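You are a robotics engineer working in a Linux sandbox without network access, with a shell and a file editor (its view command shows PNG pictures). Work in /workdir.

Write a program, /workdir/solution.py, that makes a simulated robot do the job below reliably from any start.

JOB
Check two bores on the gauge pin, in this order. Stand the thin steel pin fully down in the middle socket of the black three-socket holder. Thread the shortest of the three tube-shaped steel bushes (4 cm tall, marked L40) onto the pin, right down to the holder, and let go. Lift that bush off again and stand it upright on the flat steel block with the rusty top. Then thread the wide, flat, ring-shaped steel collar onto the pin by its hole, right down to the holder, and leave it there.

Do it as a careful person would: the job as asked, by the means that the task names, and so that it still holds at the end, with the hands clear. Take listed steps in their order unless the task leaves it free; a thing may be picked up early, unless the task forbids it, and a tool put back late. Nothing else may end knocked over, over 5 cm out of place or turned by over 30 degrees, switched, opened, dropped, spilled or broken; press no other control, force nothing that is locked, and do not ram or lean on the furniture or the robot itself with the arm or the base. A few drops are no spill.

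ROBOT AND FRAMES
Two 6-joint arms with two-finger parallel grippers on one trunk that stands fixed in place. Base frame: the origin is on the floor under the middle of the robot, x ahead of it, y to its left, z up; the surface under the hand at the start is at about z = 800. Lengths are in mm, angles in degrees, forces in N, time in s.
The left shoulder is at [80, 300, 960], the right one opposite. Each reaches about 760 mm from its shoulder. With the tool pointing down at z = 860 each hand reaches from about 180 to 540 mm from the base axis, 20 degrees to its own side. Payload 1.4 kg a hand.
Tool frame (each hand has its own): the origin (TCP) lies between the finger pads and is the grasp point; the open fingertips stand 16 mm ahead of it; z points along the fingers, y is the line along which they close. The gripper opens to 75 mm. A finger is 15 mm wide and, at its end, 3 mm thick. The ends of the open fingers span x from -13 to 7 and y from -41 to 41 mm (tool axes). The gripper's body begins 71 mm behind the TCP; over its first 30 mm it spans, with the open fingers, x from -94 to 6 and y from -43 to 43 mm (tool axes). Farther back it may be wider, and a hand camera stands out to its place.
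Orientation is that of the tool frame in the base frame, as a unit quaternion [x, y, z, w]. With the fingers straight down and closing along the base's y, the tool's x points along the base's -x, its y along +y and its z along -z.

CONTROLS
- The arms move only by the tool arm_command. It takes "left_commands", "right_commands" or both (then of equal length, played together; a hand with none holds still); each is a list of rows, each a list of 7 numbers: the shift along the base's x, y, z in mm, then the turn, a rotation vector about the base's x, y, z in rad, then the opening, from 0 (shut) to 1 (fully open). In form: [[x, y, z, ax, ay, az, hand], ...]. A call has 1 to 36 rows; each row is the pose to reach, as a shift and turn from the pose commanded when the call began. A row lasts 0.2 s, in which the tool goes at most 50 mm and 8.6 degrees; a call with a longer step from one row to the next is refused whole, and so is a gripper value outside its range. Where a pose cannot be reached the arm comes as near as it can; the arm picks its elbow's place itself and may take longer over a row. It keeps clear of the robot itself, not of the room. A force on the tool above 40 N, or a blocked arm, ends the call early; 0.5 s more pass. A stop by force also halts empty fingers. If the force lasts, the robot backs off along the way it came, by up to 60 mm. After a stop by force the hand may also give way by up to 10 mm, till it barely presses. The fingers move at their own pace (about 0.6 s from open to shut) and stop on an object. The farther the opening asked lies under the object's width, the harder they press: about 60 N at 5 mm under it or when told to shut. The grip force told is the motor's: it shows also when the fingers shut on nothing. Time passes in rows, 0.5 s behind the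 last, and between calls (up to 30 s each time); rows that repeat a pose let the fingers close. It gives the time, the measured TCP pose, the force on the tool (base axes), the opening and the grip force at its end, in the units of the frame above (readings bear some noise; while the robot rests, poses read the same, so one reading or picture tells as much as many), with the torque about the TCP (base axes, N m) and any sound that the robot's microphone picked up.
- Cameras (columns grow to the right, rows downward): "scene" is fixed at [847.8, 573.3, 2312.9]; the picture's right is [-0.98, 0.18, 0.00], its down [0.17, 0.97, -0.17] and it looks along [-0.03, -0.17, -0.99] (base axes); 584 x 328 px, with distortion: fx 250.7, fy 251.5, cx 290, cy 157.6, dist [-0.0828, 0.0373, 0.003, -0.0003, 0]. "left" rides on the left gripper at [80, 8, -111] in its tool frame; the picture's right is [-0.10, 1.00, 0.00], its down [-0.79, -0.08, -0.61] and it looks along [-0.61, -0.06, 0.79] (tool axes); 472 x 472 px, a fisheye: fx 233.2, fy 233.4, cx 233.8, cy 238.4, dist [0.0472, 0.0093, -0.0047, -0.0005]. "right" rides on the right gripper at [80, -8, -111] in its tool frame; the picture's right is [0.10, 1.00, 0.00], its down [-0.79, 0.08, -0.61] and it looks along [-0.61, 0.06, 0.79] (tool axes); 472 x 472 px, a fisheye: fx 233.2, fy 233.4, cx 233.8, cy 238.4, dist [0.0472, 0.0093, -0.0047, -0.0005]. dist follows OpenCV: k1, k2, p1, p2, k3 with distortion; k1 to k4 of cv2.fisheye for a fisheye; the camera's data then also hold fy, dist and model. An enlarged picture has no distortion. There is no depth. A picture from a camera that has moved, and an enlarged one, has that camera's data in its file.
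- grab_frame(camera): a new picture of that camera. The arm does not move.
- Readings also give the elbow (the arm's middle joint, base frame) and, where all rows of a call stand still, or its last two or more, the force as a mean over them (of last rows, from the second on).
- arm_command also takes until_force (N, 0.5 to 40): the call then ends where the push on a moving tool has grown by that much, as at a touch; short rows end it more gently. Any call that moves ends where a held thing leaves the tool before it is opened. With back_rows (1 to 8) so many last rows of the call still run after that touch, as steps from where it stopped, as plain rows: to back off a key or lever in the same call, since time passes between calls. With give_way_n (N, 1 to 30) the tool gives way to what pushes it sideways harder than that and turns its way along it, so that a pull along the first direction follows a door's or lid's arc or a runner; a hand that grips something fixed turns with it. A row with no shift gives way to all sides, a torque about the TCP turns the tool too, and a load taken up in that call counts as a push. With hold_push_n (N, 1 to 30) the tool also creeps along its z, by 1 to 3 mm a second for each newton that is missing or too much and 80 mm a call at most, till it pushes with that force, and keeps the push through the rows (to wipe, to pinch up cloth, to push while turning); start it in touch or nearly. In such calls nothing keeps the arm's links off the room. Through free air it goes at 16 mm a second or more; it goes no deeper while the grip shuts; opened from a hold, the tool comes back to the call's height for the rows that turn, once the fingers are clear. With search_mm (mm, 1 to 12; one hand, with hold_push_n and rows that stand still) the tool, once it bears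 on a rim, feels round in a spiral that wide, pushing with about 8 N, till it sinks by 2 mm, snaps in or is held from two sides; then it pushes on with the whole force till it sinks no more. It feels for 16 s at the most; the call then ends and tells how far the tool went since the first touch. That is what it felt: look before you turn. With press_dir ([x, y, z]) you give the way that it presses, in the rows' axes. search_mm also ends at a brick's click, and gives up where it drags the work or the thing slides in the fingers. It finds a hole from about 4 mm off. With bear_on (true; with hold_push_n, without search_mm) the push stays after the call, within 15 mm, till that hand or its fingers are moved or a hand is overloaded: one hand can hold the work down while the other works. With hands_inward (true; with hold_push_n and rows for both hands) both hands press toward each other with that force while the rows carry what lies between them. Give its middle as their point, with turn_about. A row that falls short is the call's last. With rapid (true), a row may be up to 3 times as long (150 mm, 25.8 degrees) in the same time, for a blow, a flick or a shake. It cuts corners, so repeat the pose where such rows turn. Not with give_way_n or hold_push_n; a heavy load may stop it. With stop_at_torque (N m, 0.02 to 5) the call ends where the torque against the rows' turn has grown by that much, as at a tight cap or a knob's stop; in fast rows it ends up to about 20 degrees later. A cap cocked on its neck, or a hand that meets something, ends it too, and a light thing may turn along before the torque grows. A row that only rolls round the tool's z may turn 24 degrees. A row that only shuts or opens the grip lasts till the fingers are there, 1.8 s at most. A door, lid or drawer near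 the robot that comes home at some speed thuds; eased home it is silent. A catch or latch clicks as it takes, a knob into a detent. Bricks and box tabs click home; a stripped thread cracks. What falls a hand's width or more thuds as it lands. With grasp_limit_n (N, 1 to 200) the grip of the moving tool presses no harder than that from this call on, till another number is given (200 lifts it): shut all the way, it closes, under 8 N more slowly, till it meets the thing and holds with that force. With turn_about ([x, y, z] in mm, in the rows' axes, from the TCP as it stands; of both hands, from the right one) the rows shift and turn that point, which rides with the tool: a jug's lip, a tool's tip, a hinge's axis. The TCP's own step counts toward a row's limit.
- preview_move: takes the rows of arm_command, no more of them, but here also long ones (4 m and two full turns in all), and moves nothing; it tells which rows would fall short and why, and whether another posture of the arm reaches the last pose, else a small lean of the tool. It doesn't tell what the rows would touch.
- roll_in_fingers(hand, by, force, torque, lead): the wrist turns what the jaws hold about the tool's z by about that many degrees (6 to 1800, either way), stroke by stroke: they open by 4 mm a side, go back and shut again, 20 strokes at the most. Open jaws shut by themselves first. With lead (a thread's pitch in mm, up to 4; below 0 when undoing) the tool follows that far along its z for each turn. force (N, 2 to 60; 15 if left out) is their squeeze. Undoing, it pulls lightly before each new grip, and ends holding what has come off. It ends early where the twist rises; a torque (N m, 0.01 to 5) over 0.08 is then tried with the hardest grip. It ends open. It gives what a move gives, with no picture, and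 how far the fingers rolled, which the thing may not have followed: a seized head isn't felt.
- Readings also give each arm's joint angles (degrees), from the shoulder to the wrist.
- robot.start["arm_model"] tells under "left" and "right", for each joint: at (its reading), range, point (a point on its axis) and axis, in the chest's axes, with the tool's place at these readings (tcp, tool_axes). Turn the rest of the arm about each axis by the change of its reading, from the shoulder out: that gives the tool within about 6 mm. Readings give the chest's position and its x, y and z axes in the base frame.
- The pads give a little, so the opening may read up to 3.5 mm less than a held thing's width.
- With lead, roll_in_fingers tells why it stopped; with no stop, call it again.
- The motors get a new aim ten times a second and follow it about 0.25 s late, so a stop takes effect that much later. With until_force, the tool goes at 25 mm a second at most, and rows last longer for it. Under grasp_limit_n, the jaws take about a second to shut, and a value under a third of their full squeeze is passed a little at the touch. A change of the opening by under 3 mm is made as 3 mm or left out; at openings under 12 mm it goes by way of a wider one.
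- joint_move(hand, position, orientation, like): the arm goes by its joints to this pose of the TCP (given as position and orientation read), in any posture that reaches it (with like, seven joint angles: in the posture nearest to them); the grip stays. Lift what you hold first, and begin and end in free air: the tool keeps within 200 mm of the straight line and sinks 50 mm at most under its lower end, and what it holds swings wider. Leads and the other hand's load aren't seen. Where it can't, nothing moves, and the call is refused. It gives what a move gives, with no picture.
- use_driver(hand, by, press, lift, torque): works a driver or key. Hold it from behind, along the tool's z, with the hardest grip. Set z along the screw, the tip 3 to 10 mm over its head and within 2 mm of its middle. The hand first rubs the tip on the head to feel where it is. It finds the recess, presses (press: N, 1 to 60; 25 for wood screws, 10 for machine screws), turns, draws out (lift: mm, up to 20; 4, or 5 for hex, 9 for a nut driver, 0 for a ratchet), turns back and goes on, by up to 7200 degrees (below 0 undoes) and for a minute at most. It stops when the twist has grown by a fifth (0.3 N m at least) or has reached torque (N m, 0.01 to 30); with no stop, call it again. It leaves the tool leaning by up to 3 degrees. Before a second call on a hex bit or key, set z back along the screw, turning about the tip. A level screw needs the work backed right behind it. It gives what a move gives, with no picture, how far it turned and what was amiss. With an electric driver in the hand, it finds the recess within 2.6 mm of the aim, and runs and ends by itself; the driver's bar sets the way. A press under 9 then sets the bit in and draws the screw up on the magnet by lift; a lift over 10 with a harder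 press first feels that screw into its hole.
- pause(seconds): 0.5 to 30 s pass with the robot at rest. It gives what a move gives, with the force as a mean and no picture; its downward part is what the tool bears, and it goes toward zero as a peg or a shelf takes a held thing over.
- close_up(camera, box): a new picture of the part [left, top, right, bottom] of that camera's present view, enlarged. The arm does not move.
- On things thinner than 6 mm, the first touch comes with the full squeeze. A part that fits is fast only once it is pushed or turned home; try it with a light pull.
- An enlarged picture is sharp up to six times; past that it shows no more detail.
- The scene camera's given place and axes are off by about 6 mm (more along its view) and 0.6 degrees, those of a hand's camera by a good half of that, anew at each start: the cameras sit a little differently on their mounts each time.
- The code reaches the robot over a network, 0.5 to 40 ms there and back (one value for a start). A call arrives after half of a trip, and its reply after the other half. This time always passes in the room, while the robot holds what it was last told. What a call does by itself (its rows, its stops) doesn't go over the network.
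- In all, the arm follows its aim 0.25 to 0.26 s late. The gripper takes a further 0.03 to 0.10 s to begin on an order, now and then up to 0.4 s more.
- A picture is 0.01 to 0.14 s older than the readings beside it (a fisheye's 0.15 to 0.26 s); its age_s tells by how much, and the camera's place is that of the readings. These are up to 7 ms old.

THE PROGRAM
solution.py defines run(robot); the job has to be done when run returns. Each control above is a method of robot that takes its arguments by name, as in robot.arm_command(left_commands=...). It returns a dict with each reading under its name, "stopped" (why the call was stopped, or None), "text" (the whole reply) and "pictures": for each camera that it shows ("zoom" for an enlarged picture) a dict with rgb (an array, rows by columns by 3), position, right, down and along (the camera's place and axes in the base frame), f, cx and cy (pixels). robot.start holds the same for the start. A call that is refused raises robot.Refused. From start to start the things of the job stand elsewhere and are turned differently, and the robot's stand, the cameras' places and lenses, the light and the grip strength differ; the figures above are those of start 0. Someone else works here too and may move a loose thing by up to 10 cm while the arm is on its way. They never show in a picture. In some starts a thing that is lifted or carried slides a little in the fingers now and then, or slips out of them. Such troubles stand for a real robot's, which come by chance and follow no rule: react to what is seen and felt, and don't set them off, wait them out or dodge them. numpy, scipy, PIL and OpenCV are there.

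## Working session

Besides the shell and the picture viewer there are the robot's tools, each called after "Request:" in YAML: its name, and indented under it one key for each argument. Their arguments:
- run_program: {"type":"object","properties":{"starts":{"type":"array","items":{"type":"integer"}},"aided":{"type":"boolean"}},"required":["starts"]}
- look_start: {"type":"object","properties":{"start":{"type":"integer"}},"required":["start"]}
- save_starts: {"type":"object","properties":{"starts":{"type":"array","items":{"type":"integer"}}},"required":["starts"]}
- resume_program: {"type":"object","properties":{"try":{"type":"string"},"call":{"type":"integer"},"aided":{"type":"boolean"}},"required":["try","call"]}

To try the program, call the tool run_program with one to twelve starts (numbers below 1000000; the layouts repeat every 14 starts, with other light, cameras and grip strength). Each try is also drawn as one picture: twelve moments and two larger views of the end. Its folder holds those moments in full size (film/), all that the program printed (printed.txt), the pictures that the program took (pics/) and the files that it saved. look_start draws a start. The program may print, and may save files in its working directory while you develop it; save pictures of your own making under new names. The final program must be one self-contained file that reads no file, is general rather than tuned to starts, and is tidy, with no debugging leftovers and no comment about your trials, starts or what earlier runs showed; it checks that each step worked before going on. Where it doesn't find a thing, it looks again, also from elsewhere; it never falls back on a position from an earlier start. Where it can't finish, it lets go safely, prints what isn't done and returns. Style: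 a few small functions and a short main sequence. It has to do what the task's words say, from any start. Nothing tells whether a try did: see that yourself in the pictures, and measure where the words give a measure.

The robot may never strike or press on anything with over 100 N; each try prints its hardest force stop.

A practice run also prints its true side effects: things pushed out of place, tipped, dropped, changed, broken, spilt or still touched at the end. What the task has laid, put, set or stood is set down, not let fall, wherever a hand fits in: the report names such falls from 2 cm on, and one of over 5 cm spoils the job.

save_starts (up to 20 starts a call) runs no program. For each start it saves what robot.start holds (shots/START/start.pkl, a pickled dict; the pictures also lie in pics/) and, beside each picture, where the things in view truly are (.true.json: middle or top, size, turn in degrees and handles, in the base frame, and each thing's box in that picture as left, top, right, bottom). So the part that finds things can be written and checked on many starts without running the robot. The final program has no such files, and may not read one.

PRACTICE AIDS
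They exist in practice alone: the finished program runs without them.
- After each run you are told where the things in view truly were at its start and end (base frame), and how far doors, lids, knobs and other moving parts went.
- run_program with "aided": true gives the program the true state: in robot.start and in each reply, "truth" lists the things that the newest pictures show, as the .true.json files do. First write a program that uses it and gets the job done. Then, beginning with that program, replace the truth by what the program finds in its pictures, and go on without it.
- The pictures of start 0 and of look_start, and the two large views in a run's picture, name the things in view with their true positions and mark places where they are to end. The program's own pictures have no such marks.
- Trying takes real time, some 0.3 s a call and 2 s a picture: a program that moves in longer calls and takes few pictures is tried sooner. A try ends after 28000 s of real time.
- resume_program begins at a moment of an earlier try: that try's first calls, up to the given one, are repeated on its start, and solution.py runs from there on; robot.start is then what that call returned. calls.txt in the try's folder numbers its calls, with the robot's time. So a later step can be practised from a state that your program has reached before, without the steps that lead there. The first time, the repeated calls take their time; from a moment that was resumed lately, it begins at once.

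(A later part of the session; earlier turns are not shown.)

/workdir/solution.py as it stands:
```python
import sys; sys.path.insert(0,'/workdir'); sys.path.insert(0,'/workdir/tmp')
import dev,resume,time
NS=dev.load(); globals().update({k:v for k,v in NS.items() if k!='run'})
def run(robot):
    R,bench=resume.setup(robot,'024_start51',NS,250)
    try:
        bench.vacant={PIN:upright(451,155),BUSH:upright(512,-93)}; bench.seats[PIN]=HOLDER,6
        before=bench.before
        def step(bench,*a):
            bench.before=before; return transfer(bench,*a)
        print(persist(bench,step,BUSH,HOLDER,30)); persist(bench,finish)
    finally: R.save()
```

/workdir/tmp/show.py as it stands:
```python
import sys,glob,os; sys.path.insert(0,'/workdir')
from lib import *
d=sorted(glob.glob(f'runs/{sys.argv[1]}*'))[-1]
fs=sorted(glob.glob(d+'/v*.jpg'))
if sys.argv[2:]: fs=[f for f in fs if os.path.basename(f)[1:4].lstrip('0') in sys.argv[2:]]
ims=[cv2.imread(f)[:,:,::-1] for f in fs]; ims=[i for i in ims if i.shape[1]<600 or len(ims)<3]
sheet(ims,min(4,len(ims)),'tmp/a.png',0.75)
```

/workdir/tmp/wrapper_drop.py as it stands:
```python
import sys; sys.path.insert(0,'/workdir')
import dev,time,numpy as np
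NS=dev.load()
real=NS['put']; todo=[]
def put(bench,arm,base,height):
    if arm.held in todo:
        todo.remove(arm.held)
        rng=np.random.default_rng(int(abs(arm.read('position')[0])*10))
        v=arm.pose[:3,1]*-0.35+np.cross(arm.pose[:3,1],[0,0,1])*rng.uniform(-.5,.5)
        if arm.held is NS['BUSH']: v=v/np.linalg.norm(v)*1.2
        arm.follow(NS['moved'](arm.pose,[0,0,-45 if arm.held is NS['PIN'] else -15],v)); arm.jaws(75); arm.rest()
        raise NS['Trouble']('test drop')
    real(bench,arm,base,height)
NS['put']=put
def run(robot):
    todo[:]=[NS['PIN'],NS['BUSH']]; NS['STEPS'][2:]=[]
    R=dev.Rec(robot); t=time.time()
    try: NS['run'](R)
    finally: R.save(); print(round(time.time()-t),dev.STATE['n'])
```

```bash
cd /workdir; cut -c1-200 runs/028_start51/notes.txt | grep -v fallen | head -70
```

```text
[17 427s] survey {'holder': [379.0, 63.0], 'block': [639.0, 8.0], 'bush L40': [421.0, -142.0, 'lying'], 'collar': [424.0, -209.0], "stub's flange": [600.0, 236.0]} [[635.0, -160.0], [598.0, -249.0], [
[17 427s] plan bush L40 right 14.30 pitch -50.00 [505. -90. 800.] False
[20 443s] spot bush L40 0.76 d[0.7 7.3 0.9] r[-2.5 -2.4 -3.8]
[23 446s] look [0.84] d[-0.7 -1.5 -0.8] r[-1.4 -0.8 -0.4]
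[28 451s] look [0.88] d[ 1.8 -1.   0.7] r[-0.4 -0.6  0.2]
[28 451s] grasp error [-0.84  2.41 -0.42]
[30 453s] look [0.89] d[ 0.9 -1.4 -0. ] r[-0.1  0.1 -0.1]
[30 453s] grasp error [-0.89  2.36 -0.35]
[35 457s] look [0.89] d[0.1 0.4 0.4] r[-2.1 -2.   0. ]
[35 457s] grasp error [-0.96 -2.05 -0.52]
[36 458s] width 38.5
[41 466s] grip 0.97 d[-2.3  1.3 -3.2] r[-1.3  5.2  6. ]
[48 477s] aside [ 0.23  0.03 12.44] [-4.34 15.86] [ 1.7  0.1 -1.5]
[49 478s] aside [ 0.13  0.03 10.24] [-4.51 15.85] [0.8 1.1 0. ]
[50 479s] aside [0.43 0.43 6.24] [-4.59 16.07] [ 2.8 -0.1 -1. ]
[51 481s] aside [ 0.63 -0.27  5.24] [-4.58 16.25] [-3.6  0.2 -1.3]
[52 482s] aside [ 0.33 -0.37  2.74] [-4.23 16.23] [-7.5 -1.7  0.2]
[53 483s] aside [0.13 0.63 2.54] [-4.32 16.03] [-6.5 -0.2  0.1]
[54 485s] aside [0.83 0.03 2.44] [-4.43 15.87] [-3.1 -0.7  1.2]
[55 486s] aside [1.33 3.03 2.34] [-4.66 14.5 ] [6.3 1.1 1.5]
[56 487s] aside [0.63 3.33 1.54] [-4.58 14.44] [-5.8  0.   2. ]
[57 489s] aside [0.73 3.13 1.14] [-4.61 15.01] [-2.7 -0.3  2.2]
[71 505s] survey {'holder': [379.0, 63.0], 'block': [639.0, 9.0], 'bush L40': [500.0, -90.0], 'collar': [426.0, -206.0], "stub's flange": [600.0, 236.0]} [[635.0, -160.0], [598.0, -249.0], [602.0, 239
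[71 505s] plan bush L40 right 2.42 pitch 20.00 [379.  63. 830.] False
[74 524s] spot bush L40 0.70 d[ 5.  11.1  0.9] r[ 1.  -0.6  3.4]
[79 530s] look [0.89] d[-1.6  0.5  0.9] r[-0.1  0.3  2.6]
[84 534s] look [0.9] d[ 0.5 -0.1  0.6] r[-0.1 -0.1  3. ]
[84 534s] grasp error [-3.99 -1.35 -6.82]
[87 537s] look [0.91] d[-0.1  0.3 -0. ] r[ 0.1 -0.1  1.1]
[87 537s] grasp error [ 0.47  0.2  -0.5 ]
[88 537s] lengths [0.89 0.76 0.75]
[89 538s] width 39.4
[91 541s] grip 0.88 d[-0.3 -0.2 -1.4] r[ 0. -0. -0.]
[94 545s] spot holder 0.89 d[-5.3 -2.2  2.8] r[ 0.4  1.  -3.8]
[95 545s] grip 0.84 d[ 0.  0. -0.] r[ 0.1  0.  -7.7]
[96 545s] look [0.9  0.73] d[-0.1 -0.1  0. ] r[-0. -0. -0.] d[ 0.1  0.1 -0.1] r[-0.  0. -0.]
[96 545s] lower [ 1.03  1.38 70.26] [-0.98 -0.35] [-4.1 -5.  -4.3]
[98 549s] look [0.9  0.76] d[ 0.9 -0.5 -0.2] r[ 0.2 -0.1 -0. ] d[ 0.1  0.1 -0. ] r[ 0.1 -0.1 -3. ]
[98 549s] lower [ 2.28  2.7  62.63] [-0.53  0.19] [-4.1 -5.2 -3.5]
[100 551s] look [0.86 0.81] d[0.2 0.1 0.2] r[-0.1  0.  -0.1] d[-0.1 -0.1  0.1] r[0.  0.  2.8]
[100 551s] lower [-0.69  0.11 49.12] [0.23 0.7 ] [ 1.9  2.9 -0.8]
[102 553s] look [0.85 0.8 ] d[0.1 0.2 0.4] r[-0.  -0.1 -0.1] d[-0.1 -0.1  0. ] r[-0.  -0.   0.8]
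[102 553s] lower [ 0.87 -1.41 36.43] [0.51 0.38] [ 4.3  5.9 -1.4]
[104 555s] look [0.82 0.79] d[-0.8  0.7  0.1] r[ 0.2 -0.   0. ] d[ 0.  0. -0.] r[ 0.   0.1 -3. ]
[104 555s] lower [ 0.24 -2.23 30.35] [ 0.2  -0.06] [ 4.2  5.4 -1.4]
[106 557s] look [0.81 0.76] d[-1.2  0.9 -0.1] r[0.  0.  0.2] d[0. 0. 0.] r[ 0.   0.  -2.3]
[106 557s] lower [ 2.47  0.22 25.45] [-0.3  -0.68] [ 4.6  4.5 -0.3]
[108 559s] look [0.79 0.78] d[-0.5  0.2 -0.6] r[-0.1 -0.1 -0. ] d[-0.1 -0.1  0. ] r[-0.1 -0.   1. ]
[108 559s] lower [ 2.28  0.   19.87] [-0.35 -0.65] [ 0.9 -0.1 -1. ]
[110 561s] look [0.73 0.79] d[0.  0.4 0.1] r[0.  0.1 0. ] d[-0.  0.  0.] r[0.1 0.  0. ]
[110 561s] lower [ 0.24 -0.44  9.09] [-0.34 -0.1 ] [ 0.4 -0.4 -0.8]
[112 563s] look [0.72 0.75] d[-0.1  0.3  0.1] r[ 0.1 -0.  -0. ] d[ 0.1  0.2 -0.1] r[ 0.1 -0.   0. ]
[112 563s] lower [ 0.65  0.59 -0.25] [-0.14  0.01] [5.5 4.7 1.6]
[116 567s] seat bush L40 0.75 d[ 0.6  0.7 -0.4] r[ 0.2 -0.2  0.6]
```

```bash
cd /workdir; cp tmp/wrapper_drop.py solution.py
```

```text
(no output)
```

Request:
run_program:
  starts: [0,1,21,24]

```text
start 0: the program ran to its end; ended at 437 s after 329 calls; force stops 0; side effects: none; picture: runs/029_start0/film.png
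truly, at the start (base frame, mm): gauge pin middle [478.0, 142.0, 830.0], turned 94.0 degrees; middle pin socket top [430.0, 118.0, 806.0], turned -90.0 degrees; steel bush middle [485.0, 2.0, 820.0], turned -141.0 degrees; front middle pallet nest top [1473.0, 865.0, 820.0], turned -90.0 degrees; flat steel block middle [573.0, 157.0, 817.0], turned 96.0 degrees; steel collar middle [339.0, -143.0, 811.0], turned 75.0 degrees; pin holder middle [430.0, 118.0, 815.0], turned -90.0 degrees; field meter on key middle [599.0, -355.0, 841.0], slid to -0.0 (shut 0.0, open 2.0); flanged stub middle [615.0, 288.0, 822.0], turned -90.0 degrees; steel bush middle [615.0, -187.0, 830.0], turned -84.0 degrees; field meter middle [650.0, -317.0, 821.0], turned -90.0 degrees; steel bush middle [650.0, -107.0, 825.0], turned -92.0 degrees; wire brush middle [740.0, -202.0, 820.0], turned -88.0 degrees; tare key middle [703.0, 106.0, 850.0], slid to -0.0 (shut 0.0, open 2.0); demagnetiser switch middle [789.0, -344.0, 836.0], turned to -22.0 degrees (shut -22.0, open 22.0); height gauge middle [590.0, -670.0, 1047.0], turned -90.0 degrees
truly, at the end (base frame, mm): gauge pin middle [431.0, 124.0, 808.0], turned -161.0 degrees; middle pin socket top [400.0, 118.0, 806.0], turned -70.0 degrees; steel bush middle [485.0, 2.0, 820.0], turned -141.0 degrees; front middle pallet nest top [1473.0, 865.0, 820.0], turned -90.0 degrees; flat steel block middle [573.0, 157.0, 817.0], turned 96.0 degrees; steel collar middle [339.0, -143.0, 811.0], turned 75.0 degrees; pin holder middle [400.0, 118.0, 815.0], turned -70.0 degrees; field meter on key middle [599.0, -355.0, 841.0], slid to -0.0 (shut 0.0, open 2.0); gauge on button middle [531.0, -688.0, 1093.0], slid to -0.0 (shut 0.0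, open 4.0); gauge probe middle [565.0, -670.0, 1055.0], slid to 0.0 (shut 0.0, open 105.0)
truly, parts that move: field meter on key slides from 0 (shut) to 2 (open) mm: -0 at the start, -0 to -0 on the way, -0 at the end; tare key slides from 0 (shut) to 2 (open) mm: -0 at the start, -0 to -0 on the way, -0 at the end; demagnetiser switch turns from -22 (shut) to 22 (open) degrees: -22 at the start, -22 to -22 on the way, -22 at the end; gauge probe slides from 0 (shut) to 105 (open) mm: 0 at the start, 0 to 0 on the way, 0 at the end; gauge on button slides from 0 (shut) to 4 (open) mm: -0 at the start, -0 to -0 on the way, -0 at the end
Trouble: test drop
Trouble: the fingers don't get round the pin
Trouble: the fingers don't get round the pin
Trouble: the fingers don't get round the pin
Trouble: lost sight of the pin
Trouble: the fingers don't get round the pin
Trouble: missed the pin
Not done: stand the pin in the middle socket; thread the L40 bush onto the pin
888 329

start 1: the program ran to its end; ended at 610 s after 458 calls; force stops 0; side effects: bush tipped; picture: runs/029_start1/film.png
truly, at the start (base frame, mm): gauge pin middle [526.0, 228.0, 830.0], turned 148.0 degrees; middle pin socket top [380.0, 128.0, 806.0], turned -90.0 degrees; steel bush middle [458.0, -21.0, 820.0], turned -90.0 degrees; front middle pallet nest top [1423.0, 865.0, 820.0], turned -90.0 degrees; flat steel block middle [545.0, 38.0, 817.0], turned 102.0 degrees; steel collar middle [430.0, -97.0, 811.0], turned -124.0 degrees; field meter on key middle [549.0, -345.0, 841.0], slid to -0.0 (shut 0.0, open 2.0); flanged stub middle [565.0, 298.0, 822.0], turned -90.0 degrees; pin holder middle [380.0, 128.0, 815.0], turned -90.0 degrees; field meter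 middle [600.0, -307.0, 821.0], turned -90.0 degrees; steel bush middle [565.0, -177.0, 830.0], turned -84.0 degrees; steel bush middle [600.0, -97.0, 825.0], turned -92.0 degrees; wire brush middle [690.0, -192.0, 820.0], turned -88.0 degrees; tare key middle [653.0, 116.0, 850.0], slid to -0.0 (shut 0.0, open 2.0); demagnetiser switch middle [739.0, -344.0, 836.0], turned to -22.0 degrees (shut -22.0, open 22.0); height gauge middle [540.0, -670.0, 1047.0], turned -90.0 degrees
truly, at the end (base frame, mm): gauge pin middle [372.0, 128.0, 836.0], turned 62.0 degrees; middle pin socket top [372.0, 128.0, 806.0], turned -93.0 degrees; steel bush middle [246.0, -257.0, 820.0], turned -108.0 degrees; front middle pallet nest top [1423.0, 865.0, 820.0], turned -90.0 degrees; flat steel block middle [545.0, 38.0, 817.0], turned 102.0 degrees; steel collar middle [430.0, -97.0, 811.0], turned -124.0 degrees; pin holder middle [372.0, 128.0, 815.0], turned -93.0 degrees; field meter on key middle [549.0, -345.0, 841.0], slid to -0.0 (shut 0.0, open 2.0); flanged stub middle [565.0, 298.0, 822.0], turned -90.0 degrees; gauge zero button middle [481.0, -652.0, 1093.0], slid to -0.0 (shut 0.0, open 4.0); gauge probe middle [515.0, -670.0, 1055.0], slid to 0.0 (shut 0.0, open 105.0); gauge on button middle [481.0, -688.0, 1093.0], slid to -0.0 (shut 0.0, open 4.0); field meter middle [600.0, -307.0, 821.0], turned -90.0 degrees; height gauge middle [540.0, -670.0, 1047.0], turned -90.0 degrees; steel bush middle [565.0, -177.0, 830.0], turned -84.0 degrees; gauge lever middle [460.0, -724.0, 1157.0], turned to 0.0 degrees (shut 0.0, open 70.0)
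truly, parts that move: field meter on key slides from 0 (shut) to 2 (open) mm: -0 at the start, -0 to -0 on the way, -0 at the end; tare key slides from 0 (shut) to 2 (open) mm: -0 at the start, -0 to -0 on the way, -0 at the end; demagnetiser switch turns from -22 (shut) to 22 (open) degrees: -22 at the start, -22 to -22 on the way, -22 at the end; gauge zero button slides from 0 (shut) to 4 (open) mm: -0 at the start, -0 to -0 on the way, -0 at the end; gauge probe slides from 0 (shut) to 105 (open) mm: 0 at the start, 0 to 0 on the way, 0 at the end; gauge on button slides from 0 (shut) to 4 (open) mm: -0 at the start, -0 to -0 on the way, -0 at the end; gauge lever turns from 0 (shut) to 70 (open) degrees: 0 at the start, 0 to 0 on the way, 0 at the end
Trouble: test drop
Trouble: missed the pin
Trouble: the pin is not where it seemed to be
Trouble: test drop
Trouble: the fingers don't get round the bush L40
Trouble: the fingers don't get round the bush L40
Trouble: the fingers don't get round the bush L40
Trouble: the fingers don't get round the bush L40
Trouble: the bush L40 is not where it seemed to be
Trouble: the bush L40 is not where it seemed to be
Trouble: the bush L40 is not where it seemed to be
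Not done: thread the L40 bush onto the pin
1451 458

start 21: the program ran to its end; ended at 531 s after 428 calls; force stops 0; side effects: pin holder was pushed out of place; picture: runs/029_start21/film.png
truly, at the start (base frame, mm): gauge pin middle [555.0, 142.0, 830.0], turned 12.0 degrees; middle pin socket top [430.0, 45.0, 806.0], turned -90.0 degrees; steel bush middle [584.0, -115.0, 820.0], turned -169.0 degrees; front middle pallet nest top [1473.0, 865.0, 820.0], turned -90.0 degrees; flat steel block middle [562.0, -17.0, 817.0], turned 91.0 degrees; steel collar middle [403.0, -188.0, 811.0], turned 89.0 degrees; steel bush middle [615.0, -260.0, 830.0], turned -84.0 degrees; field meter on key middle [599.0, -428.0, 841.0], slid to -0.0 (shut 0.0, open 2.0); flanged stub middle [615.0, 215.0, 822.0], turned -90.0 degrees; pin holder middle [430.0, 45.0, 815.0], turned -90.0 degrees; field meter middle [650.0, -390.0, 821.0], turned -90.0 degrees; steel bush middle [650.0, -180.0, 825.0], turned -92.0 degrees; wire brush middle [740.0, -275.0, 820.0], turned -88.0 degrees; demagnetiser switch middle [789.0, -344.0, 836.0], turned to -22.0 degrees (shut -22.0, open 22.0); tare key middle [703.0, 33.0, 850.0], slid to -0.0 (shut 0.0, open 2.0); grease tin middle [740.0, -80.0, 817.0], turned -90.0 degrees
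truly, at the end (base frame, mm): gauge pin middle [381.0, 75.0, 836.0], turned 101.0 degrees; middle pin socket top [381.0, 76.0, 806.0], turned -91.0 degrees; steel bush middle [382.0, 75.0, 850.0], turned 28.0 degrees; front middle pallet nest top [1473.0, 865.0, 820.0], turned -90.0 degrees; flat steel block middle [562.0, -17.0, 817.0], turned 91.0 degrees; steel collar middle [403.0, -188.0, 811.0], turned 89.0 degrees; pin holder middle [381.0, 76.0, 815.0], turned -91.0 degrees; field meter on key middle [599.0, -428.0, 841.0], slid to -0.0 (shut 0.0, open 2.0); steel bush middle [619.0, -261.0, 830.0], turned -86.0 degrees; flanged stub middle [615.0, 215.0, 822.0], turned -90.0 degrees
truly, parts that move: field meter on key slides from 0 (shut) to 2 (open) mm: -0 at the start, -0 to -0 on the way, -0 at the end; demagnetiser switch turns from -22 (shut) to 22 (open) degrees: -22 at the start, -22 to -22 on the way, -22 at the end; tare key slides from 0 (shut) to 2 (open) mm: -0 at the start, -0 to -0 on the way, -0 at the end
Trouble: test drop
Trouble: lost sight of the pin
Trouble: the pin is not where it seemed to be
Trouble: the pin doesn't catch in the socket
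Trouble: the holder is not where it seemed to be
Trouble: test drop
Done.
1258 428

start 24: the program ran to its end; ended at 362 s after 235 calls; force stops 0; side effects: none; picture: runs/029_start24/film.png
truly, at the start (base frame, mm): gauge pin middle [487.0, 126.0, 830.0], turned 157.0 degrees; middle pin socket top [379.0, 20.0, 806.0], turned -90.0 degrees; steel bush middle [439.0, -8.0, 820.0], turned -91.0 degrees; front middle pallet nest top [1473.0, 865.0, 820.0], turned -90.0 degrees; flat steel block middle [542.0, -79.0, 817.0], turned -135.0 degrees; steel collar middle [402.0, -191.0, 811.0], turned 159.0 degrees; steel bush middle [564.0, -285.0, 830.0], turned -84.0 degrees; flanged stub middle [564.0, 190.0, 822.0], turned -90.0 degrees; steel bush middle [599.0, -205.0, 825.0], turned -92.0 degrees; field meter middle [599.0, -415.0, 821.0], turned -90.0 degrees; pin holder middle [379.0, 20.0, 815.0], turned -90.0 degrees; wire brush middle [689.0, -300.0, 820.0], turned -88.0 degrees; grease tin middle [689.0, -105.0, 817.0], turned -90.0 degrees; tare key middle [652.0, 8.0, 850.0], slid to -0.0 (shut 0.0, open 2.0); demagnetiser switch middle [789.0, -344.0, 836.0], turned to -22.0 degrees (shut -22.0, open 22.0); height gauge middle [590.0, -670.0, 1047.0], turned -90.0 degrees
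truly, at the end (base frame, mm): gauge pin middle [456.0, 37.0, 809.0], turned 114.0 degrees; middle pin socket top [374.0, 20.0, 806.0], turned -86.0 degrees; steel bush middle [439.0, -8.0, 820.0], turned -91.0 degrees; front middle pallet nest top [1473.0, 865.0, 820.0], turned -90.0 degrees; flat steel block middle [542.0, -79.0, 817.0], turned -135.0 degrees; steel collar middle [402.0, -191.0, 811.0], turned 159.0 degrees; steel bush middle [564.0, -285.0, 830.0], turned -84.0 degrees; field meter middle [599.0, -415.0, 821.0], turned -90.0 degrees; flanged stub middle [564.0, 190.0, 822.0], turned -90.0 degrees; pin holder middle [374.0, 20.0, 815.0], turned -86.0 degrees; steel bush middle [599.0, -205.0, 825.0], turned -92.0 degrees
truly, parts that move: tare key slides from 0 (shut) to 2 (open) mm: -0 at the start, -0 to -0 on the way, -0 at the end; demagnetiser switch turns from -22 (shut) to 22 (open) degrees: -22 at the start, -22 to -22 on the way, -22 at the end; field meter on key slides from 0 (shut) to 2 (open) mm: -0 at the start, -0 to -0 on the way, -0 at the end
Trouble: test drop
Trouble: lost sight of the pin
Trouble: the left arm was stopped: stopped in row 9 (left hand): the held thing left the tool; the commanded pose is now the measured one
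Trouble: the pin is not where it seemed to be
Trouble: lost sight of the pin
Trouble: the pin is not where it seemed to be
Trouble: the left arm was stopped: stopped in row 8 (left hand): the held thing left the tool; the commanded pose is now the measured one
Trouble: can't see the pin in the fingers
Not done: stand the pin in the middle socket; thread the L40 bush onto the pin
730 235
```

```bash
cd /workdir; cat > tmp/brief.sh <<'E'
#!/bin/bash
# brief notes of a run between two call numbers
awk -v a=${2:-0} -v b=${3:-9999} '{n=substr($1,2)+0; if(n>=a&&n<=b) print}' runs/$1*/notes.txt | grep -v -E "\] (fallen|lower|dip|sink|total|rise|aside)" | sed -E "s/'(holder|block|collar|bush L40)': \[[-0-9., ]*\],? ?//g; s/\"stub's flange\": \[[-0-9., ]*\],? ?//; s/\} \[\[.*/}/; s/ +/ /g; s/; the commanded.*//" | cut -c1-120
E
chmod +x tmp/brief.sh; tmp/brief.sh 029_start24 25; echo; tmp/brief.sh 029_start0 25 150
```

```text
[25 34s] look [0.89] d[0.3 0.5 0.1] r[-0.1 -0.1 0. ]
[25 34s] grasp error [-0.22 -0.96 -0.93]
[26 36s] width 16.0
[30 43s] TROUBLE test drop
[43 55s] survey {'pin': [505.0, 109.0, 'lying'], }
[43 55s] plan pin left 21.20 pitch -45.00 [490. 90. 800.] False
[46 70s] spot pin 0.79 d[ -4. -10.6 2.8] r[ 2.5 -4.2 1. ]
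[51 76s] wider pin 0.26 0.27 d[-0.6 0.8 0.2] r[ 0.1 0.1 -0.1]
[51 76s] lost pin 0.26 d[-1.9 0.3 0.8] r[-0.4 -0.3 -1.4]
[51 76s] TROUBLE lost sight of the pin
[63 89s] survey {'pin': [526.0, 58.0, 'lying'], }
[63 89s] plan pin left 20.85 pitch -45.00 [490. 90. 800.] False
[67 106s] spot pin 0.77 d[-15.5 -26.5 1.9] r[-1.3 1.5 1.6]
[72 112s] look [0.77] d[0.9 3.3 1.8] r[ 1.1 -4. 0.1]
[76 115s] look [0.87] d[ 1.2 -0.4 -1.1] r[-0.4 1.2 0.2]
[76 115s] grasp error [-1.13 -0.11 0.85]
[77 117s] width 15.6
[82 128s] grip 0.75 d[ 7.6 -7.2 9.5] r[-8.5 -6.8 -0. ]
[85 133s] TROUBLE the left arm was stopped: stopped in row 9 (left hand): the held thing left the tool
[98 146s] survey {'pin': [488.0, 106.0, 'lying'], }
[98 146s] plan pin left 21.35 pitch -45.00 [490. 90. 800.] False
[101 160s] spot pin 0.77 d[-13.1 -25.1 3.4] r[-3.2 1.8 1.6]
[104 164s] look [0.81] d[-0.7 2.5 -0.4] r[ 1.3 -1. 0.1]
[107 166s] look [0.75] d[-0.5 2.8 -0.2] r[ 1.2 -1.2 0.3]
[107 166s] grasp error [-0.05 -2.88 0.57]
[112 170s] look [0.76] d[-0.1 1. -0.2] r[ 1.7 -1.1 -0.1]
[112 170s] grasp error [ 1.54 -2.06 0.38]
[117 174s] look [0.75] d[0.3 0.7 0.2] r[-0. -0. 0.1]
[117 174s] grasp error [ 0.7 -0.88 0.45]
[118 176s] width 16.0
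[123 186s] grip 0.79 d[ 7.2 -12.5 5.8] r[-13.9 -6.7 9.3]
[150 218s] survey {'pin': [504.0, 158.0, 'lying'], }
[150 218s] plan pin left 8.98 pitch -90.00 [495. 60. 808.] True
[153 236s] spot pin 0.25 d[ 6.1 -29.7 18.8] r[-8.3 -8. 0.7]
[153 236s] TROUBLE the pin is not where it seemed to be
[165 248s] survey {'pin': [462.0, 79.0, 'lying'], }
[165 248s] plan pin left 5.08 pitch -60.00 [505. 79. 808.] True
[168 268s] spot pin 0.41 d[ 1.7 -6.3 3.9] r[ 1.2 -1. -4.3]
[173 274s] wider pin 0.45 0.46 d[ 1.8 2.4 -2.5] r[-3.6 1.2 -0.1]
[173 274s] look [0.43] d[-1.1 1.5 -1.6] r[ 0.5 -0.4 1.8]
[178 278s] wider pin 0.38 0.36 d[-1.1 -0.7 0.7] r[ 1.3 -1. -1.2]
[178 278s] lost pin 0.38 d[-0.7 0.7 -0.4] r[-0.1 0. -0.6]
[178 278s] TROUBLE lost sight of the pin
[190 292s] survey {'pin': [326.0, 331.0, 'lying'], }
[190 292s] plan pin left 16.90 pitch -45.00 [490. 105. 800.] False
[193 306s] spot pin 0.36 d[-24.4 0.7 -14.6] r[1.9 7.8 6.1]
[193 306s] TROUBLE the pin is not where it seemed to be
[205 317s] survey {'pin': [479.0, 101.0]}
[205 317s] plan pin left 2.30 pitch 20.00 [379. 22. 806.] False
[208 332s] spot pin 0.61 d[ -9.6 -19.5 0.1] r[-0.4 0.9 1.8]
[211 335s] look [0.79] d[-1.6 0. 0.8] r[-0.7 -0.6 -0. ]
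[216 340s] look [0.86] d[1.4 1.3 0.3] r[-0.3 -0.4 0. ]
[216 340s] grasp error [-0.4 -2.23 -1.33]
[221 344s] look [0.87] d[-0.4 -0.8 0.8] r[ 0.2 -0. 2.4]
[221 344s] grasp error [-0.4 0.86 -1.4 ]
[222 345s] width 16.0
[223 347s] TROUBLE the left arm was stopped: stopped in row 8 (left hand): the held thing left the tool
[226 350s] grip 0.26 d[ -1.3 -11.4 2.6] r[ 1.7 -4.7 0.6]
[226 350s] TROUBLE can't see the pin in the fingers

[27 34s] look [0.76] d[-0.3 -0.4 -0.6] r[ 0. -0.2 0. ]
[27 34s] grasp error [ 0.25 0.28 -0.71]
[28 35s] width 16.0
[32 42s] TROUBLE test drop
[47 54s] survey {'pin': [531.0, 185.0, 'lying'], }
[47 54s] plan pin left 18.95 pitch -45.00 [505. 135. 800.] False
[50 70s] spot pin 0.54 d[ 3.3 -0.3 14.3] r[ 0.9 -1.9 -3.5]
[55 76s] look [0.63] d[ 0.1 -1.2 -6.6] r[ 1.8 -0.3 -0.7]
[60 80s] look [0.8] d[-2.1 -3.8 1.6] r[ 0.9 -6.1 0.8]
[60 80s] grasp error [4.6 5.31 3.05]
[65 84s] look [0.88] d[-1.2 -1.4 -0.3] r[ 0. 0. -0.1]
[65 84s] grasp error [4.09 5.06 2.47]
[70 88s] look [0.88] d[-0.5 -1.9 -0.6] r[ 0. 0. -0.1]
[70 88s] grasp error [4.12 4.14 2.29]
[75 92s] look [0.88] d[-0.6 -1.6 -0.6] r[-0. -0. -0.1]
[75 92s] grasp error [4.17 3.73 2.1 ]
[75 92s] TROUBLE the fingers don't get round the pin
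[89 104s] survey {'pin': [489.0, 155.0, 'lying'], }
[89 104s] plan pin left 5.87 pitch -90.00 [495. 120. 808.] True
[92 123s] spot pin 0.54 d[ -6.9 -19.4 0.4] r[0.1 1.8 0. ]
[97 129s] wider pin 0.40 0.41 d[-0.8 -1.2 1.4] r[0.2 0.2 0.2]
[97 129s] look [0.4] d[-0.8 0.7 2. ] r[-0.8 -0.9 1.5]
[102 134s] wider pin 0.41 0.41 d[ 0.2 0.2 -0.2] r[0.1 0.1 0.2]
[102 134s] look [0.41] d[ 1.3 -0.1 -0.4] r[-0.5 -0.6 0.4]
[102 134s] grasp error [-1.51 0.09 2.07]
[107 138s] wider pin 0.41 0.41 d[ 0.8 0.4 -0.6] r[0.2 0.2 0.4]
[107 138s] look [0.41] d[-0.5 0.5 0.9] r[-0. -0. 0.2]
[107 138s] grasp error [ 1.32 -1.27 -1.14]
[108 140s] width 59.5
[112 146s] grip 0.53 d[19.3 2.5 8.9] r[ 2.8 -7.4 2.1]
[141 177s] survey {'pin': [477.0, 109.0, 'lying'], }
[141 177s] plan pin left 18.75 pitch -45.00 [490. 150. 800.] False
[145 194s] spot pin 0.66 d[ -1.3 -14. 7.7] r[-2.3 3. -3.3]
[149 198s] look [0.77] d[-5.2 2. 0.6] r[ 0. -1.7 -0.1]
```

```bash
cd /workdir; python tmp/show.py 029_start24 46 51 67 76 82 117 123 168 173 178 208 221; cp tmp/a.png tmp/b.png; python tmp/show.py 029_start0 50 55 60 75 92 107 112 145; grep -E "aside" runs/029_start24/notes.txt | head -30; grep -E "^\[(8[0-9]|12[0-9]|13[0-9]) " runs/029_start24/notes.txt | grep -v aside | cut -c1-150
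```

```text
[130 195s] aside [ 0.33 -0.34 11.89] [-0.41  0.08] [2.  0.2 0.1]
[131 197s] aside [-1.07  0.06  9.59] [-0.16 -0.02] [-3.1  0.5 -0.4]
[132 198s] aside [ 0.03 -0.14  9.19] [0.08 0.41] [-5.7  1.   1.9]
[133 200s] aside [ 2.03 -1.64  9.59] [-0.5   0.55] [-0.1  0.2  1.8]
[134 201s] aside [ 2.03 -1.14  9.19] [-0.62  0.49] [-2.1  1.3  1.9]
[135 202s] aside [ 1.83 -1.54  8.79] [-0.46  0.49] [-3.   0.9  3.2]
[136 204s] aside [ 1.83 -1.74  8.59] [-0.27  0.57] [0.5 0.5 3.9]
[82 128s] grip 0.75 d[ 7.6 -7.2  9.5] r[-8.5 -6.8 -0. ]
[85 133s] TROUBLE the left arm was stopped: stopped in row 9 (left hand): the held thing left the tool; the commanded pose is now the measured one
[123 186s] grip 0.79 d[  7.2 -12.5   5.8] r[-13.9  -6.7   9.3]
```

View /workdir/tmp/b.png

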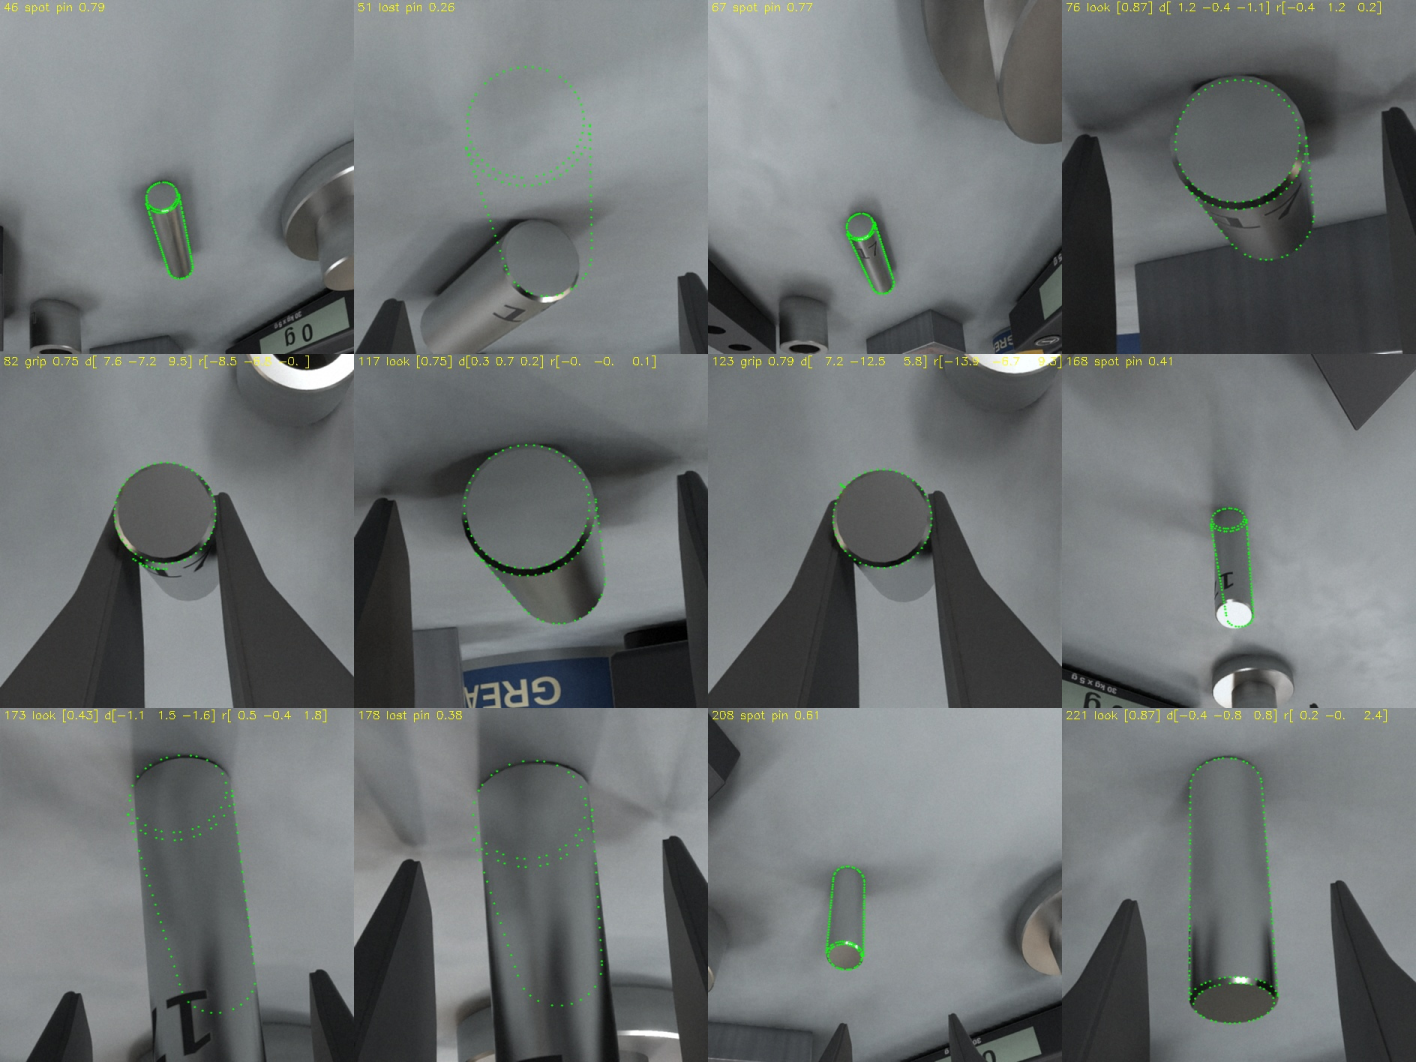

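View /workdir/tmp/a.png

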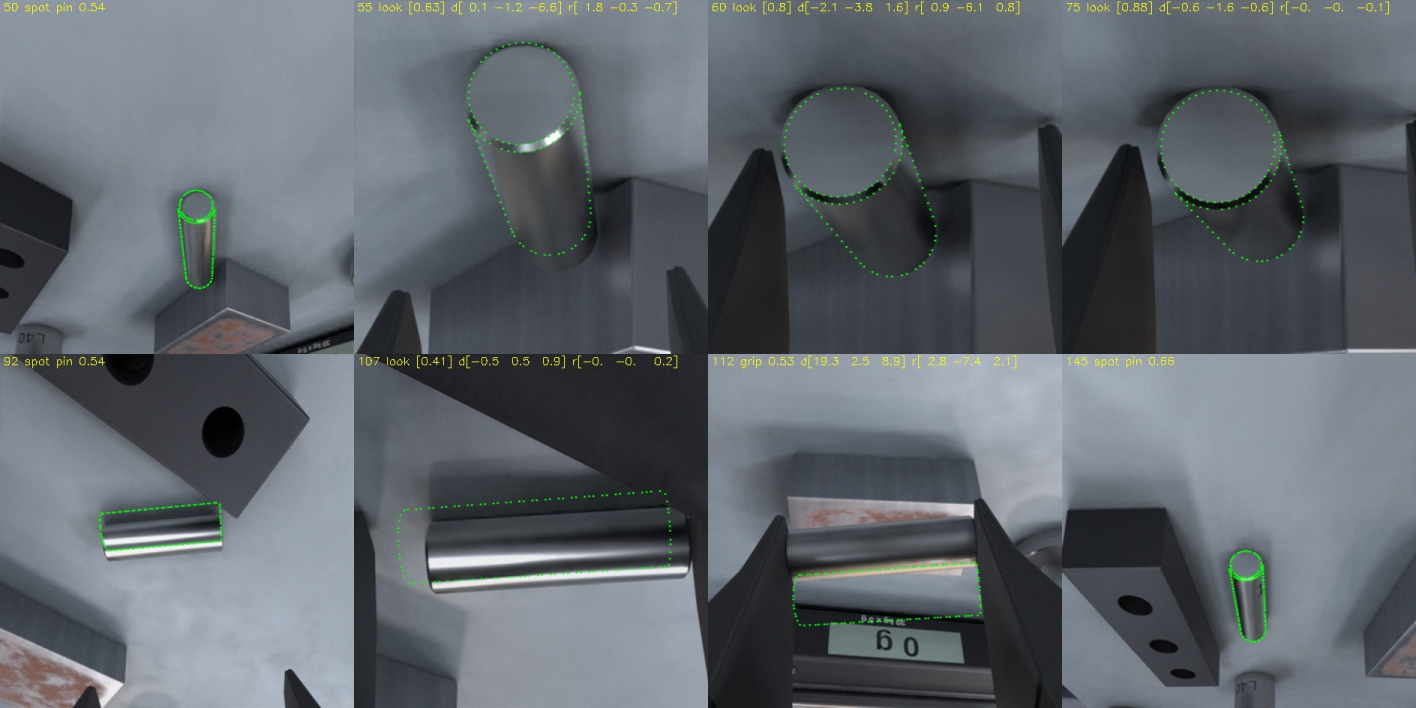

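```bash
cd /workdir; tmp/brief.sh 029_start21 25 300 | grep -v -E "look \[0\.[6-9][0-9]? 0\.|look \[0\.[7-9]"; echo; tmp/brief.sh 029_start1 25 330| grep -v -E "look \[0\.[6-9][0-9]? 0\.|look \[0\.[7-9]"; for r in 029_start24 029_start21 029_start1; do echo $r; grep fallen runs/$r/notes.txt | awk '$5>3.5 && $6>0.5' | cut -c1-70 | awk '{k=$1 $7 $8; if(!(k in s)){s[k]=1; print}}' | head -14; done
```

```text
[26 33s] grasp error [ 0.57 -0.26 -0.45]
[27 34s] width 15.8
[31 41s] TROUBLE test drop
[48 53s] survey {'pin': [517.0, 125.0, 'lying'], }
[48 53s] plan pin left 25.63 pitch -50.00 [550. 120. 800.] False
[51 70s] spot pin 0.57 d[-10.3 3.2 -0.3] r[ 1.3 -0.1 0.2]
[59 78s] grasp error [-0.18 0.81 0.27]
[60 80s] width 15.6
[65 91s] grip 0.69 d[-0.8 -0.1 2.9] r[-0.5 -0.3 -3.6]
[98 126s] survey {'pin': [308.0, 239.0, 'lying'], }
[98 126s] plan pin left 24.23 pitch -50.00 [550. 120. 800.] False
[102 143s] spot pin 0.41 d[-33.5 21.7 -26.9] r[2.7 1.4 0.4]
[105 148s] wider pin 0.34 0.35 d[ 0.3 2.7 -11.7] r[-0.9 2. -0. ]
[105 148s] lost pin 0.34 d[4.4 1.7 9.8] r[-0.5 -3.4 0.7]
[105 148s] TROUBLE lost sight of the pin
[122 164s] survey {'pin': [309.0, 283.0, 'lying'], }
[122 164s] plan pin left 27.42 pitch -50.00 [550. 120. 800.] False
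[125 178s] spot pin 0.35 d[-11.4 12.7 -14.1] r[ 1.6 1.7 -1. ]
[125 178s] TROUBLE the pin is not where it seemed to be
[141 189s] survey {'pin': [545.0, 124.0], }
[141 189s] plan pin left 2.77 pitch 30.00 [437. 47. 806.] False
[144 206s] spot pin 0.79 d[-5.9 -1.5 -0.5] r[1.2 1. 3. ]
[154 215s] grasp error [ 0.97 0.21 -1.69]
[155 216s] width 15.8
[157 219s] grip 0.77 d[ 0.4 0.7 -0.2] r[ 0.6 -0.1 5.9]
[160 223s] spot holder 0.91 d[ 0.8 -1.2 1.2] r[-0.6 -0.1 -0.4]
[161 223s] grip 0.78 d[-0.2 0.1 0.1] r[-0.1 -0.1 -0. ]
[208 261s] TROUBLE the pin doesn't catch in the socket
[213 266s] grip 0.82 d[-0.7 0.6 0.6] r[-0.2 -0.7 -1.3]
[216 269s] spot holder 0.33 d[ 7.3 29.3 -9.9] r[ 2.2 -0.4 0.5]
[216 269s] TROUBLE the holder is not where it seemed to be
[232 281s] survey {}
[233 281s] grip 0.87 d[ 0. -0. -0.] r[-2.3 -1.3 -4.9]
[236 293s] spot holder 0.95 d[-3.3 -1.9 0.5] r[ 0.3 -0.1 -0.2]
[237 293s] grip 0.78 d[-0.1 0.1 0. ] r[-0.8 0.3 5.9]
[276 329s] seat pin 0.76 d[-1.3 0.3 1. ] r[ 0.4 0.4 -0.2]
[288 336s] survey {}
[288 336s] plan bush L40 right 4.15 pitch 40.00 [387. 76. 830.] False
[291 350s] spot bush L40 0.69 d[1.1 9.8 4.6] r[ 1.6 -1.6 -0.1]
[299 358s] grasp error [0.96 0.88 1. ]
[300 358s] lengths [0.88 0.76 0.73]

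[28 36s] grasp error [-0.85 0.29 -0.76]
[29 37s] width 15.8
[33 44s] TROUBLE test drop
[49 56s] survey {'pin': [544.0, 216.0, 'lying'], }
[49 56s] plan pin left 19.87 pitch -45.00 [520. 180. 800.] False
[52 73s] spot pin 0.83 d[-11.5 0.5 -0.1] r[ 0.7 -0.9 -2. ]
[60 81s] grasp error [ 1.44 -0.43 0.5 ]
[61 82s] width 15.6
[65 90s] grip 0.88 d[ 0.9 -0.7 -1.2] r[ 0. -0.1 0. ]
[98 129s] survey {'pin': [350.0, 130.0, 'lying'], }
[98 129s] plan pin left 12.45 pitch -90.00 [535. 154. 808.] True
[101 147s] spot pin 0.83 d[-20.1 0.2 32.3] r[-0.4 -7. -0.1]
[111 156s] grasp error [-18.89 -3.15 10.7 ]
[116 160s] look [0.69] d[ 0.3 0.2 -0.6] r[ 0.3 -0. 0.8]
[116 160s] grasp error [ 1.23 -0.61 0.78]
[117 162s] width 0.0
[117 162s] TROUBLE missed the pin
[133 175s] survey {'pin': [297.0, 369.0, 'lying']}
[133 175s] plan pin left 18.13 pitch -45.00 [520. 180. 800.] False
[136 190s] spot pin 0.18 d[-36.1 -25.9 5.7] r[0.4 1.3 0.2]
[136 190s] TROUBLE the pin is not where it seemed to be
[150 201s] survey {'pin': [521.0, 186.0], }
[150 201s] plan pin left 3.23 pitch 20.00 [387. 123. 806.] False
[153 217s] spot pin 0.67 d[-11.5 0.9 -0.4] r[0.7 0.8 2.1]
[161 224s] grasp error [-0.49 -1.11 1.7 ]
[162 226s] width 15.8
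[164 228s] grip 0.78 d[-1.1 -0.4 -0.2] r[ 0.7 0.1 -0. ]
[167 232s] spot holder 0.92 d[-0.4 -2.1 1.7] r[-0.3 0.2 -1.8]
[168 232s] grip 0.72 d[-0.2 0.1 0.2] r[-0.1 -0. -0. ]
[203 266s] seat pin 0.74 d[-1.6 1.1 1.8] r[ 0.3 0.3 -0.8]
[213 273s] survey {}
[213 273s] plan bush L40 right 3.02 pitch 30.00 [384. 126. 830.] False
[216 286s] spot bush L40 0.60 d[-8.7 8. -0.2] r[-0.3 -0.4 3.1]
[221 292s] grasp error [ 0.76 -0.09 0.68]
[222 292s] lengths [0.85 0.71 0.67]
[223 293s] width 38.4
[227 301s] TROUBLE test drop
[242 315s] survey {'bush L40': [281.0, -256.0, 'lying'], }
[242 315s] plan bush L40 left 21.68 pitch -45.00 [520. 180. 800.] False
[245 332s] spot bush L40 0.76 d[-19.4 -10.8 7.9] r[-1.9 -0.7 -0. ]
[250 337s] wider bush L40 0.50 0.50 d[ 0.8 -0.3 -0.2] r[ 0.4 -0.2 0. ]
[250 337s] look [0.5] d[ 0.1 -1.5 0.5] r[-0.2 0.2 0. ]
[255 341s] wider bush L40 0.51 0.50 d[-0.1 0. 0. ] r[-2.9 0.9 -0. ]
[255 341s] look [0.51] d[ 0.6 -0.3 -0.2] r[ 2.9 -0.9 0.1]
[255 341s] grasp error [ 0.03 4.61 45.61]
[260 345s] wider bush L40 0.50 0.50 d[ 0.6 -0.2 -0.1] r[ 3.2 -1.1 0. ]
[260 345s] look [0.51] d[ 0.6 -0.1 -0. ] r[-0.3 -0.1 0. ]
[260 345s] grasp error [-0.51 4.69 45.74]
[265 348s] wider bush L40 0.50 0.49 d[ 0.5 -0.2 -0.1] r[ 3.2 -1.1 0.1]
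[265 348s] look [0.5] d[ 0.3 -0.1 -0.1] r[-0.2 0. 0. ]
[265 348s] grasp error [-0.87 4.73 45.79]
[270 352s] wider bush L40 0.49 0.48 d[-1. 0.4 0.2] r[ 1.9 -0.4 -0.1]
[270 352s] look [0.49] d[-0.1 0.1 0.1] r[-1.8 0.6 0. ]
[270 352s] grasp error [-0.9 4.6 45.7]
[270 352s] TROUBLE the fingers don't get round the bush L40
[285 367s] survey {'bush L40': [281.0, -256.0, 'lying'], }
[285 367s] plan bush L40 left 21.49 pitch -45.00 [520. 180. 800.] False
[289 388s] spot bush L40 0.77 d[-19.7 -11.6 8.3] r[ 2.7 -2.2 0.3]
[294 394s] look [0.64] d[ 0.3 -1.4 -0.3] r[-0.2 0.2 -0.2]
[299 397s] look [0.63] d[ 0.4 -0.1 -0.1] r[ 2.8 -1. 0.1]
[299 397s] grasp error [-0.32 1.41 55.63]
[304 400s] look [0.62] d[-0.2 0.2 0. ] r[-1.9 0.6 0. ]
[304 400s] grasp error [-0.4 1.43 55.32]
[309 403s] look [0.63] d[ 0.1 -0.1 -0.1] r[ 2.9 -0.9 -0. ]
[309 403s] grasp error [-0.61 1.53 55.11]
[314 406s] look [0.63] d[-0.2 0.2 0.2] r[-0. -0. -0.]
[314 406s] grasp error [-0.45 1.44 54.77]
[314 406s] TROUBLE the fingers don't get round the bush L40
[329 420s] survey {'bush L40': [280.0, -256.0, 'lying'], }
[329 420s] plan bush L40 left 19.74 pitch -45.00 [520. 180. 800.] False
029_start24
[43 55s] fallen 0.47 5.42 0.82 [501. 158. 809.] 8.00
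[43 55s] fallen 0.46 5.46 0.82 [500. 157. 809.] 8.00
[43 55s] fallen 0.40 6.39 0.72 [478. 113. 811.] 23.00
[43 55s] fallen 0.42 7.21 0.67 [474. 115. 809.] 13.00
[43 55s] fallen 0.43 5.15 0.82 [541. 210. 808.] 58.00
[43 55s] fallen 0.56 7.06 0.65 [487. 133. 807.] 127.00
[43 55s] fallen 0.43 6.39 0.59 [490. 130. 807.] 127.00
[43 55s] fallen 0.50 4.16 0.63 [490. 140. 807.] 135.00
[43 55s] fallen 0.52 4.20 0.63 [492. 142. 809.] 141.00
[63 89s] fallen 0.48 4.52 1.00 [521. 181. 812.] 53.00
[63 89s] fallen 0.52 19.41 0.96 [511.  69. 808.] 85.00
[63 89s] fallen 0.51 19.33 0.96 [511.  70. 808.] 85.00
[63 89s] fallen 0.53 4.47 0.89 [521.  88. 810.] 99.00
[98 146s] fallen 0.54 34.23 0.97 [465. 121. 809.] -1.00
029_start21
[48 53s] fallen 0.59 11.82 0.89 [545. 133. 803.] 17.00
[48 53s] fallen 0.53 13.70 0.91 [545. 136. 807.] 16.00
[48 53s] fallen 0.42 15.79 0.98 [529. 131. 813.] 17.00
[324 386s] fallen 0.65 9.35 0.97 [ 601. -120.  805.] 59.00
029_start1
[49 56s] fallen 0.67 160.34 0.95 [528. 242. 802.] 121.00
[49 56s] fallen 0.55 129.67 0.96 [521. 238. 805.] 120.00
[49 56s] fallen 0.46 19.78 0.92 [534. 236. 810.] 120.00
[150 201s] fallen 0.41 nan nan [263. 411. 807.] 119.00
[242 315s] fallen 0.51 8.93 0.96 [ 262. -251.  815.] 160.00
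[285 367s] fallen 0.51 8.90 0.96 [ 262. -250.  817.] 160.00
[329 420s] fallen 0.62 9.05 0.96 [ 262. -249.  818.] 159.00
[372 472s] fallen 0.61 8.94 0.96 [ 262. -249.  819.] 159.00
[414 522s] fallen 0.52 8.91 0.96 [ 261. -251.  814.] 160.00
[414 522s] fallen 0.51 9.17 0.96 [ 262. -250.  817.] 162.00
[434 563s] fallen 0.52 9.00 0.96 [ 259. -251.  812.] 158.00
[434 563s] fallen 0.53 9.16 0.96 [ 262. -250.  817.] 162.00
[451 590s] fallen 0.51 8.99 0.96 [ 262. -250.  816.] 160.00
```

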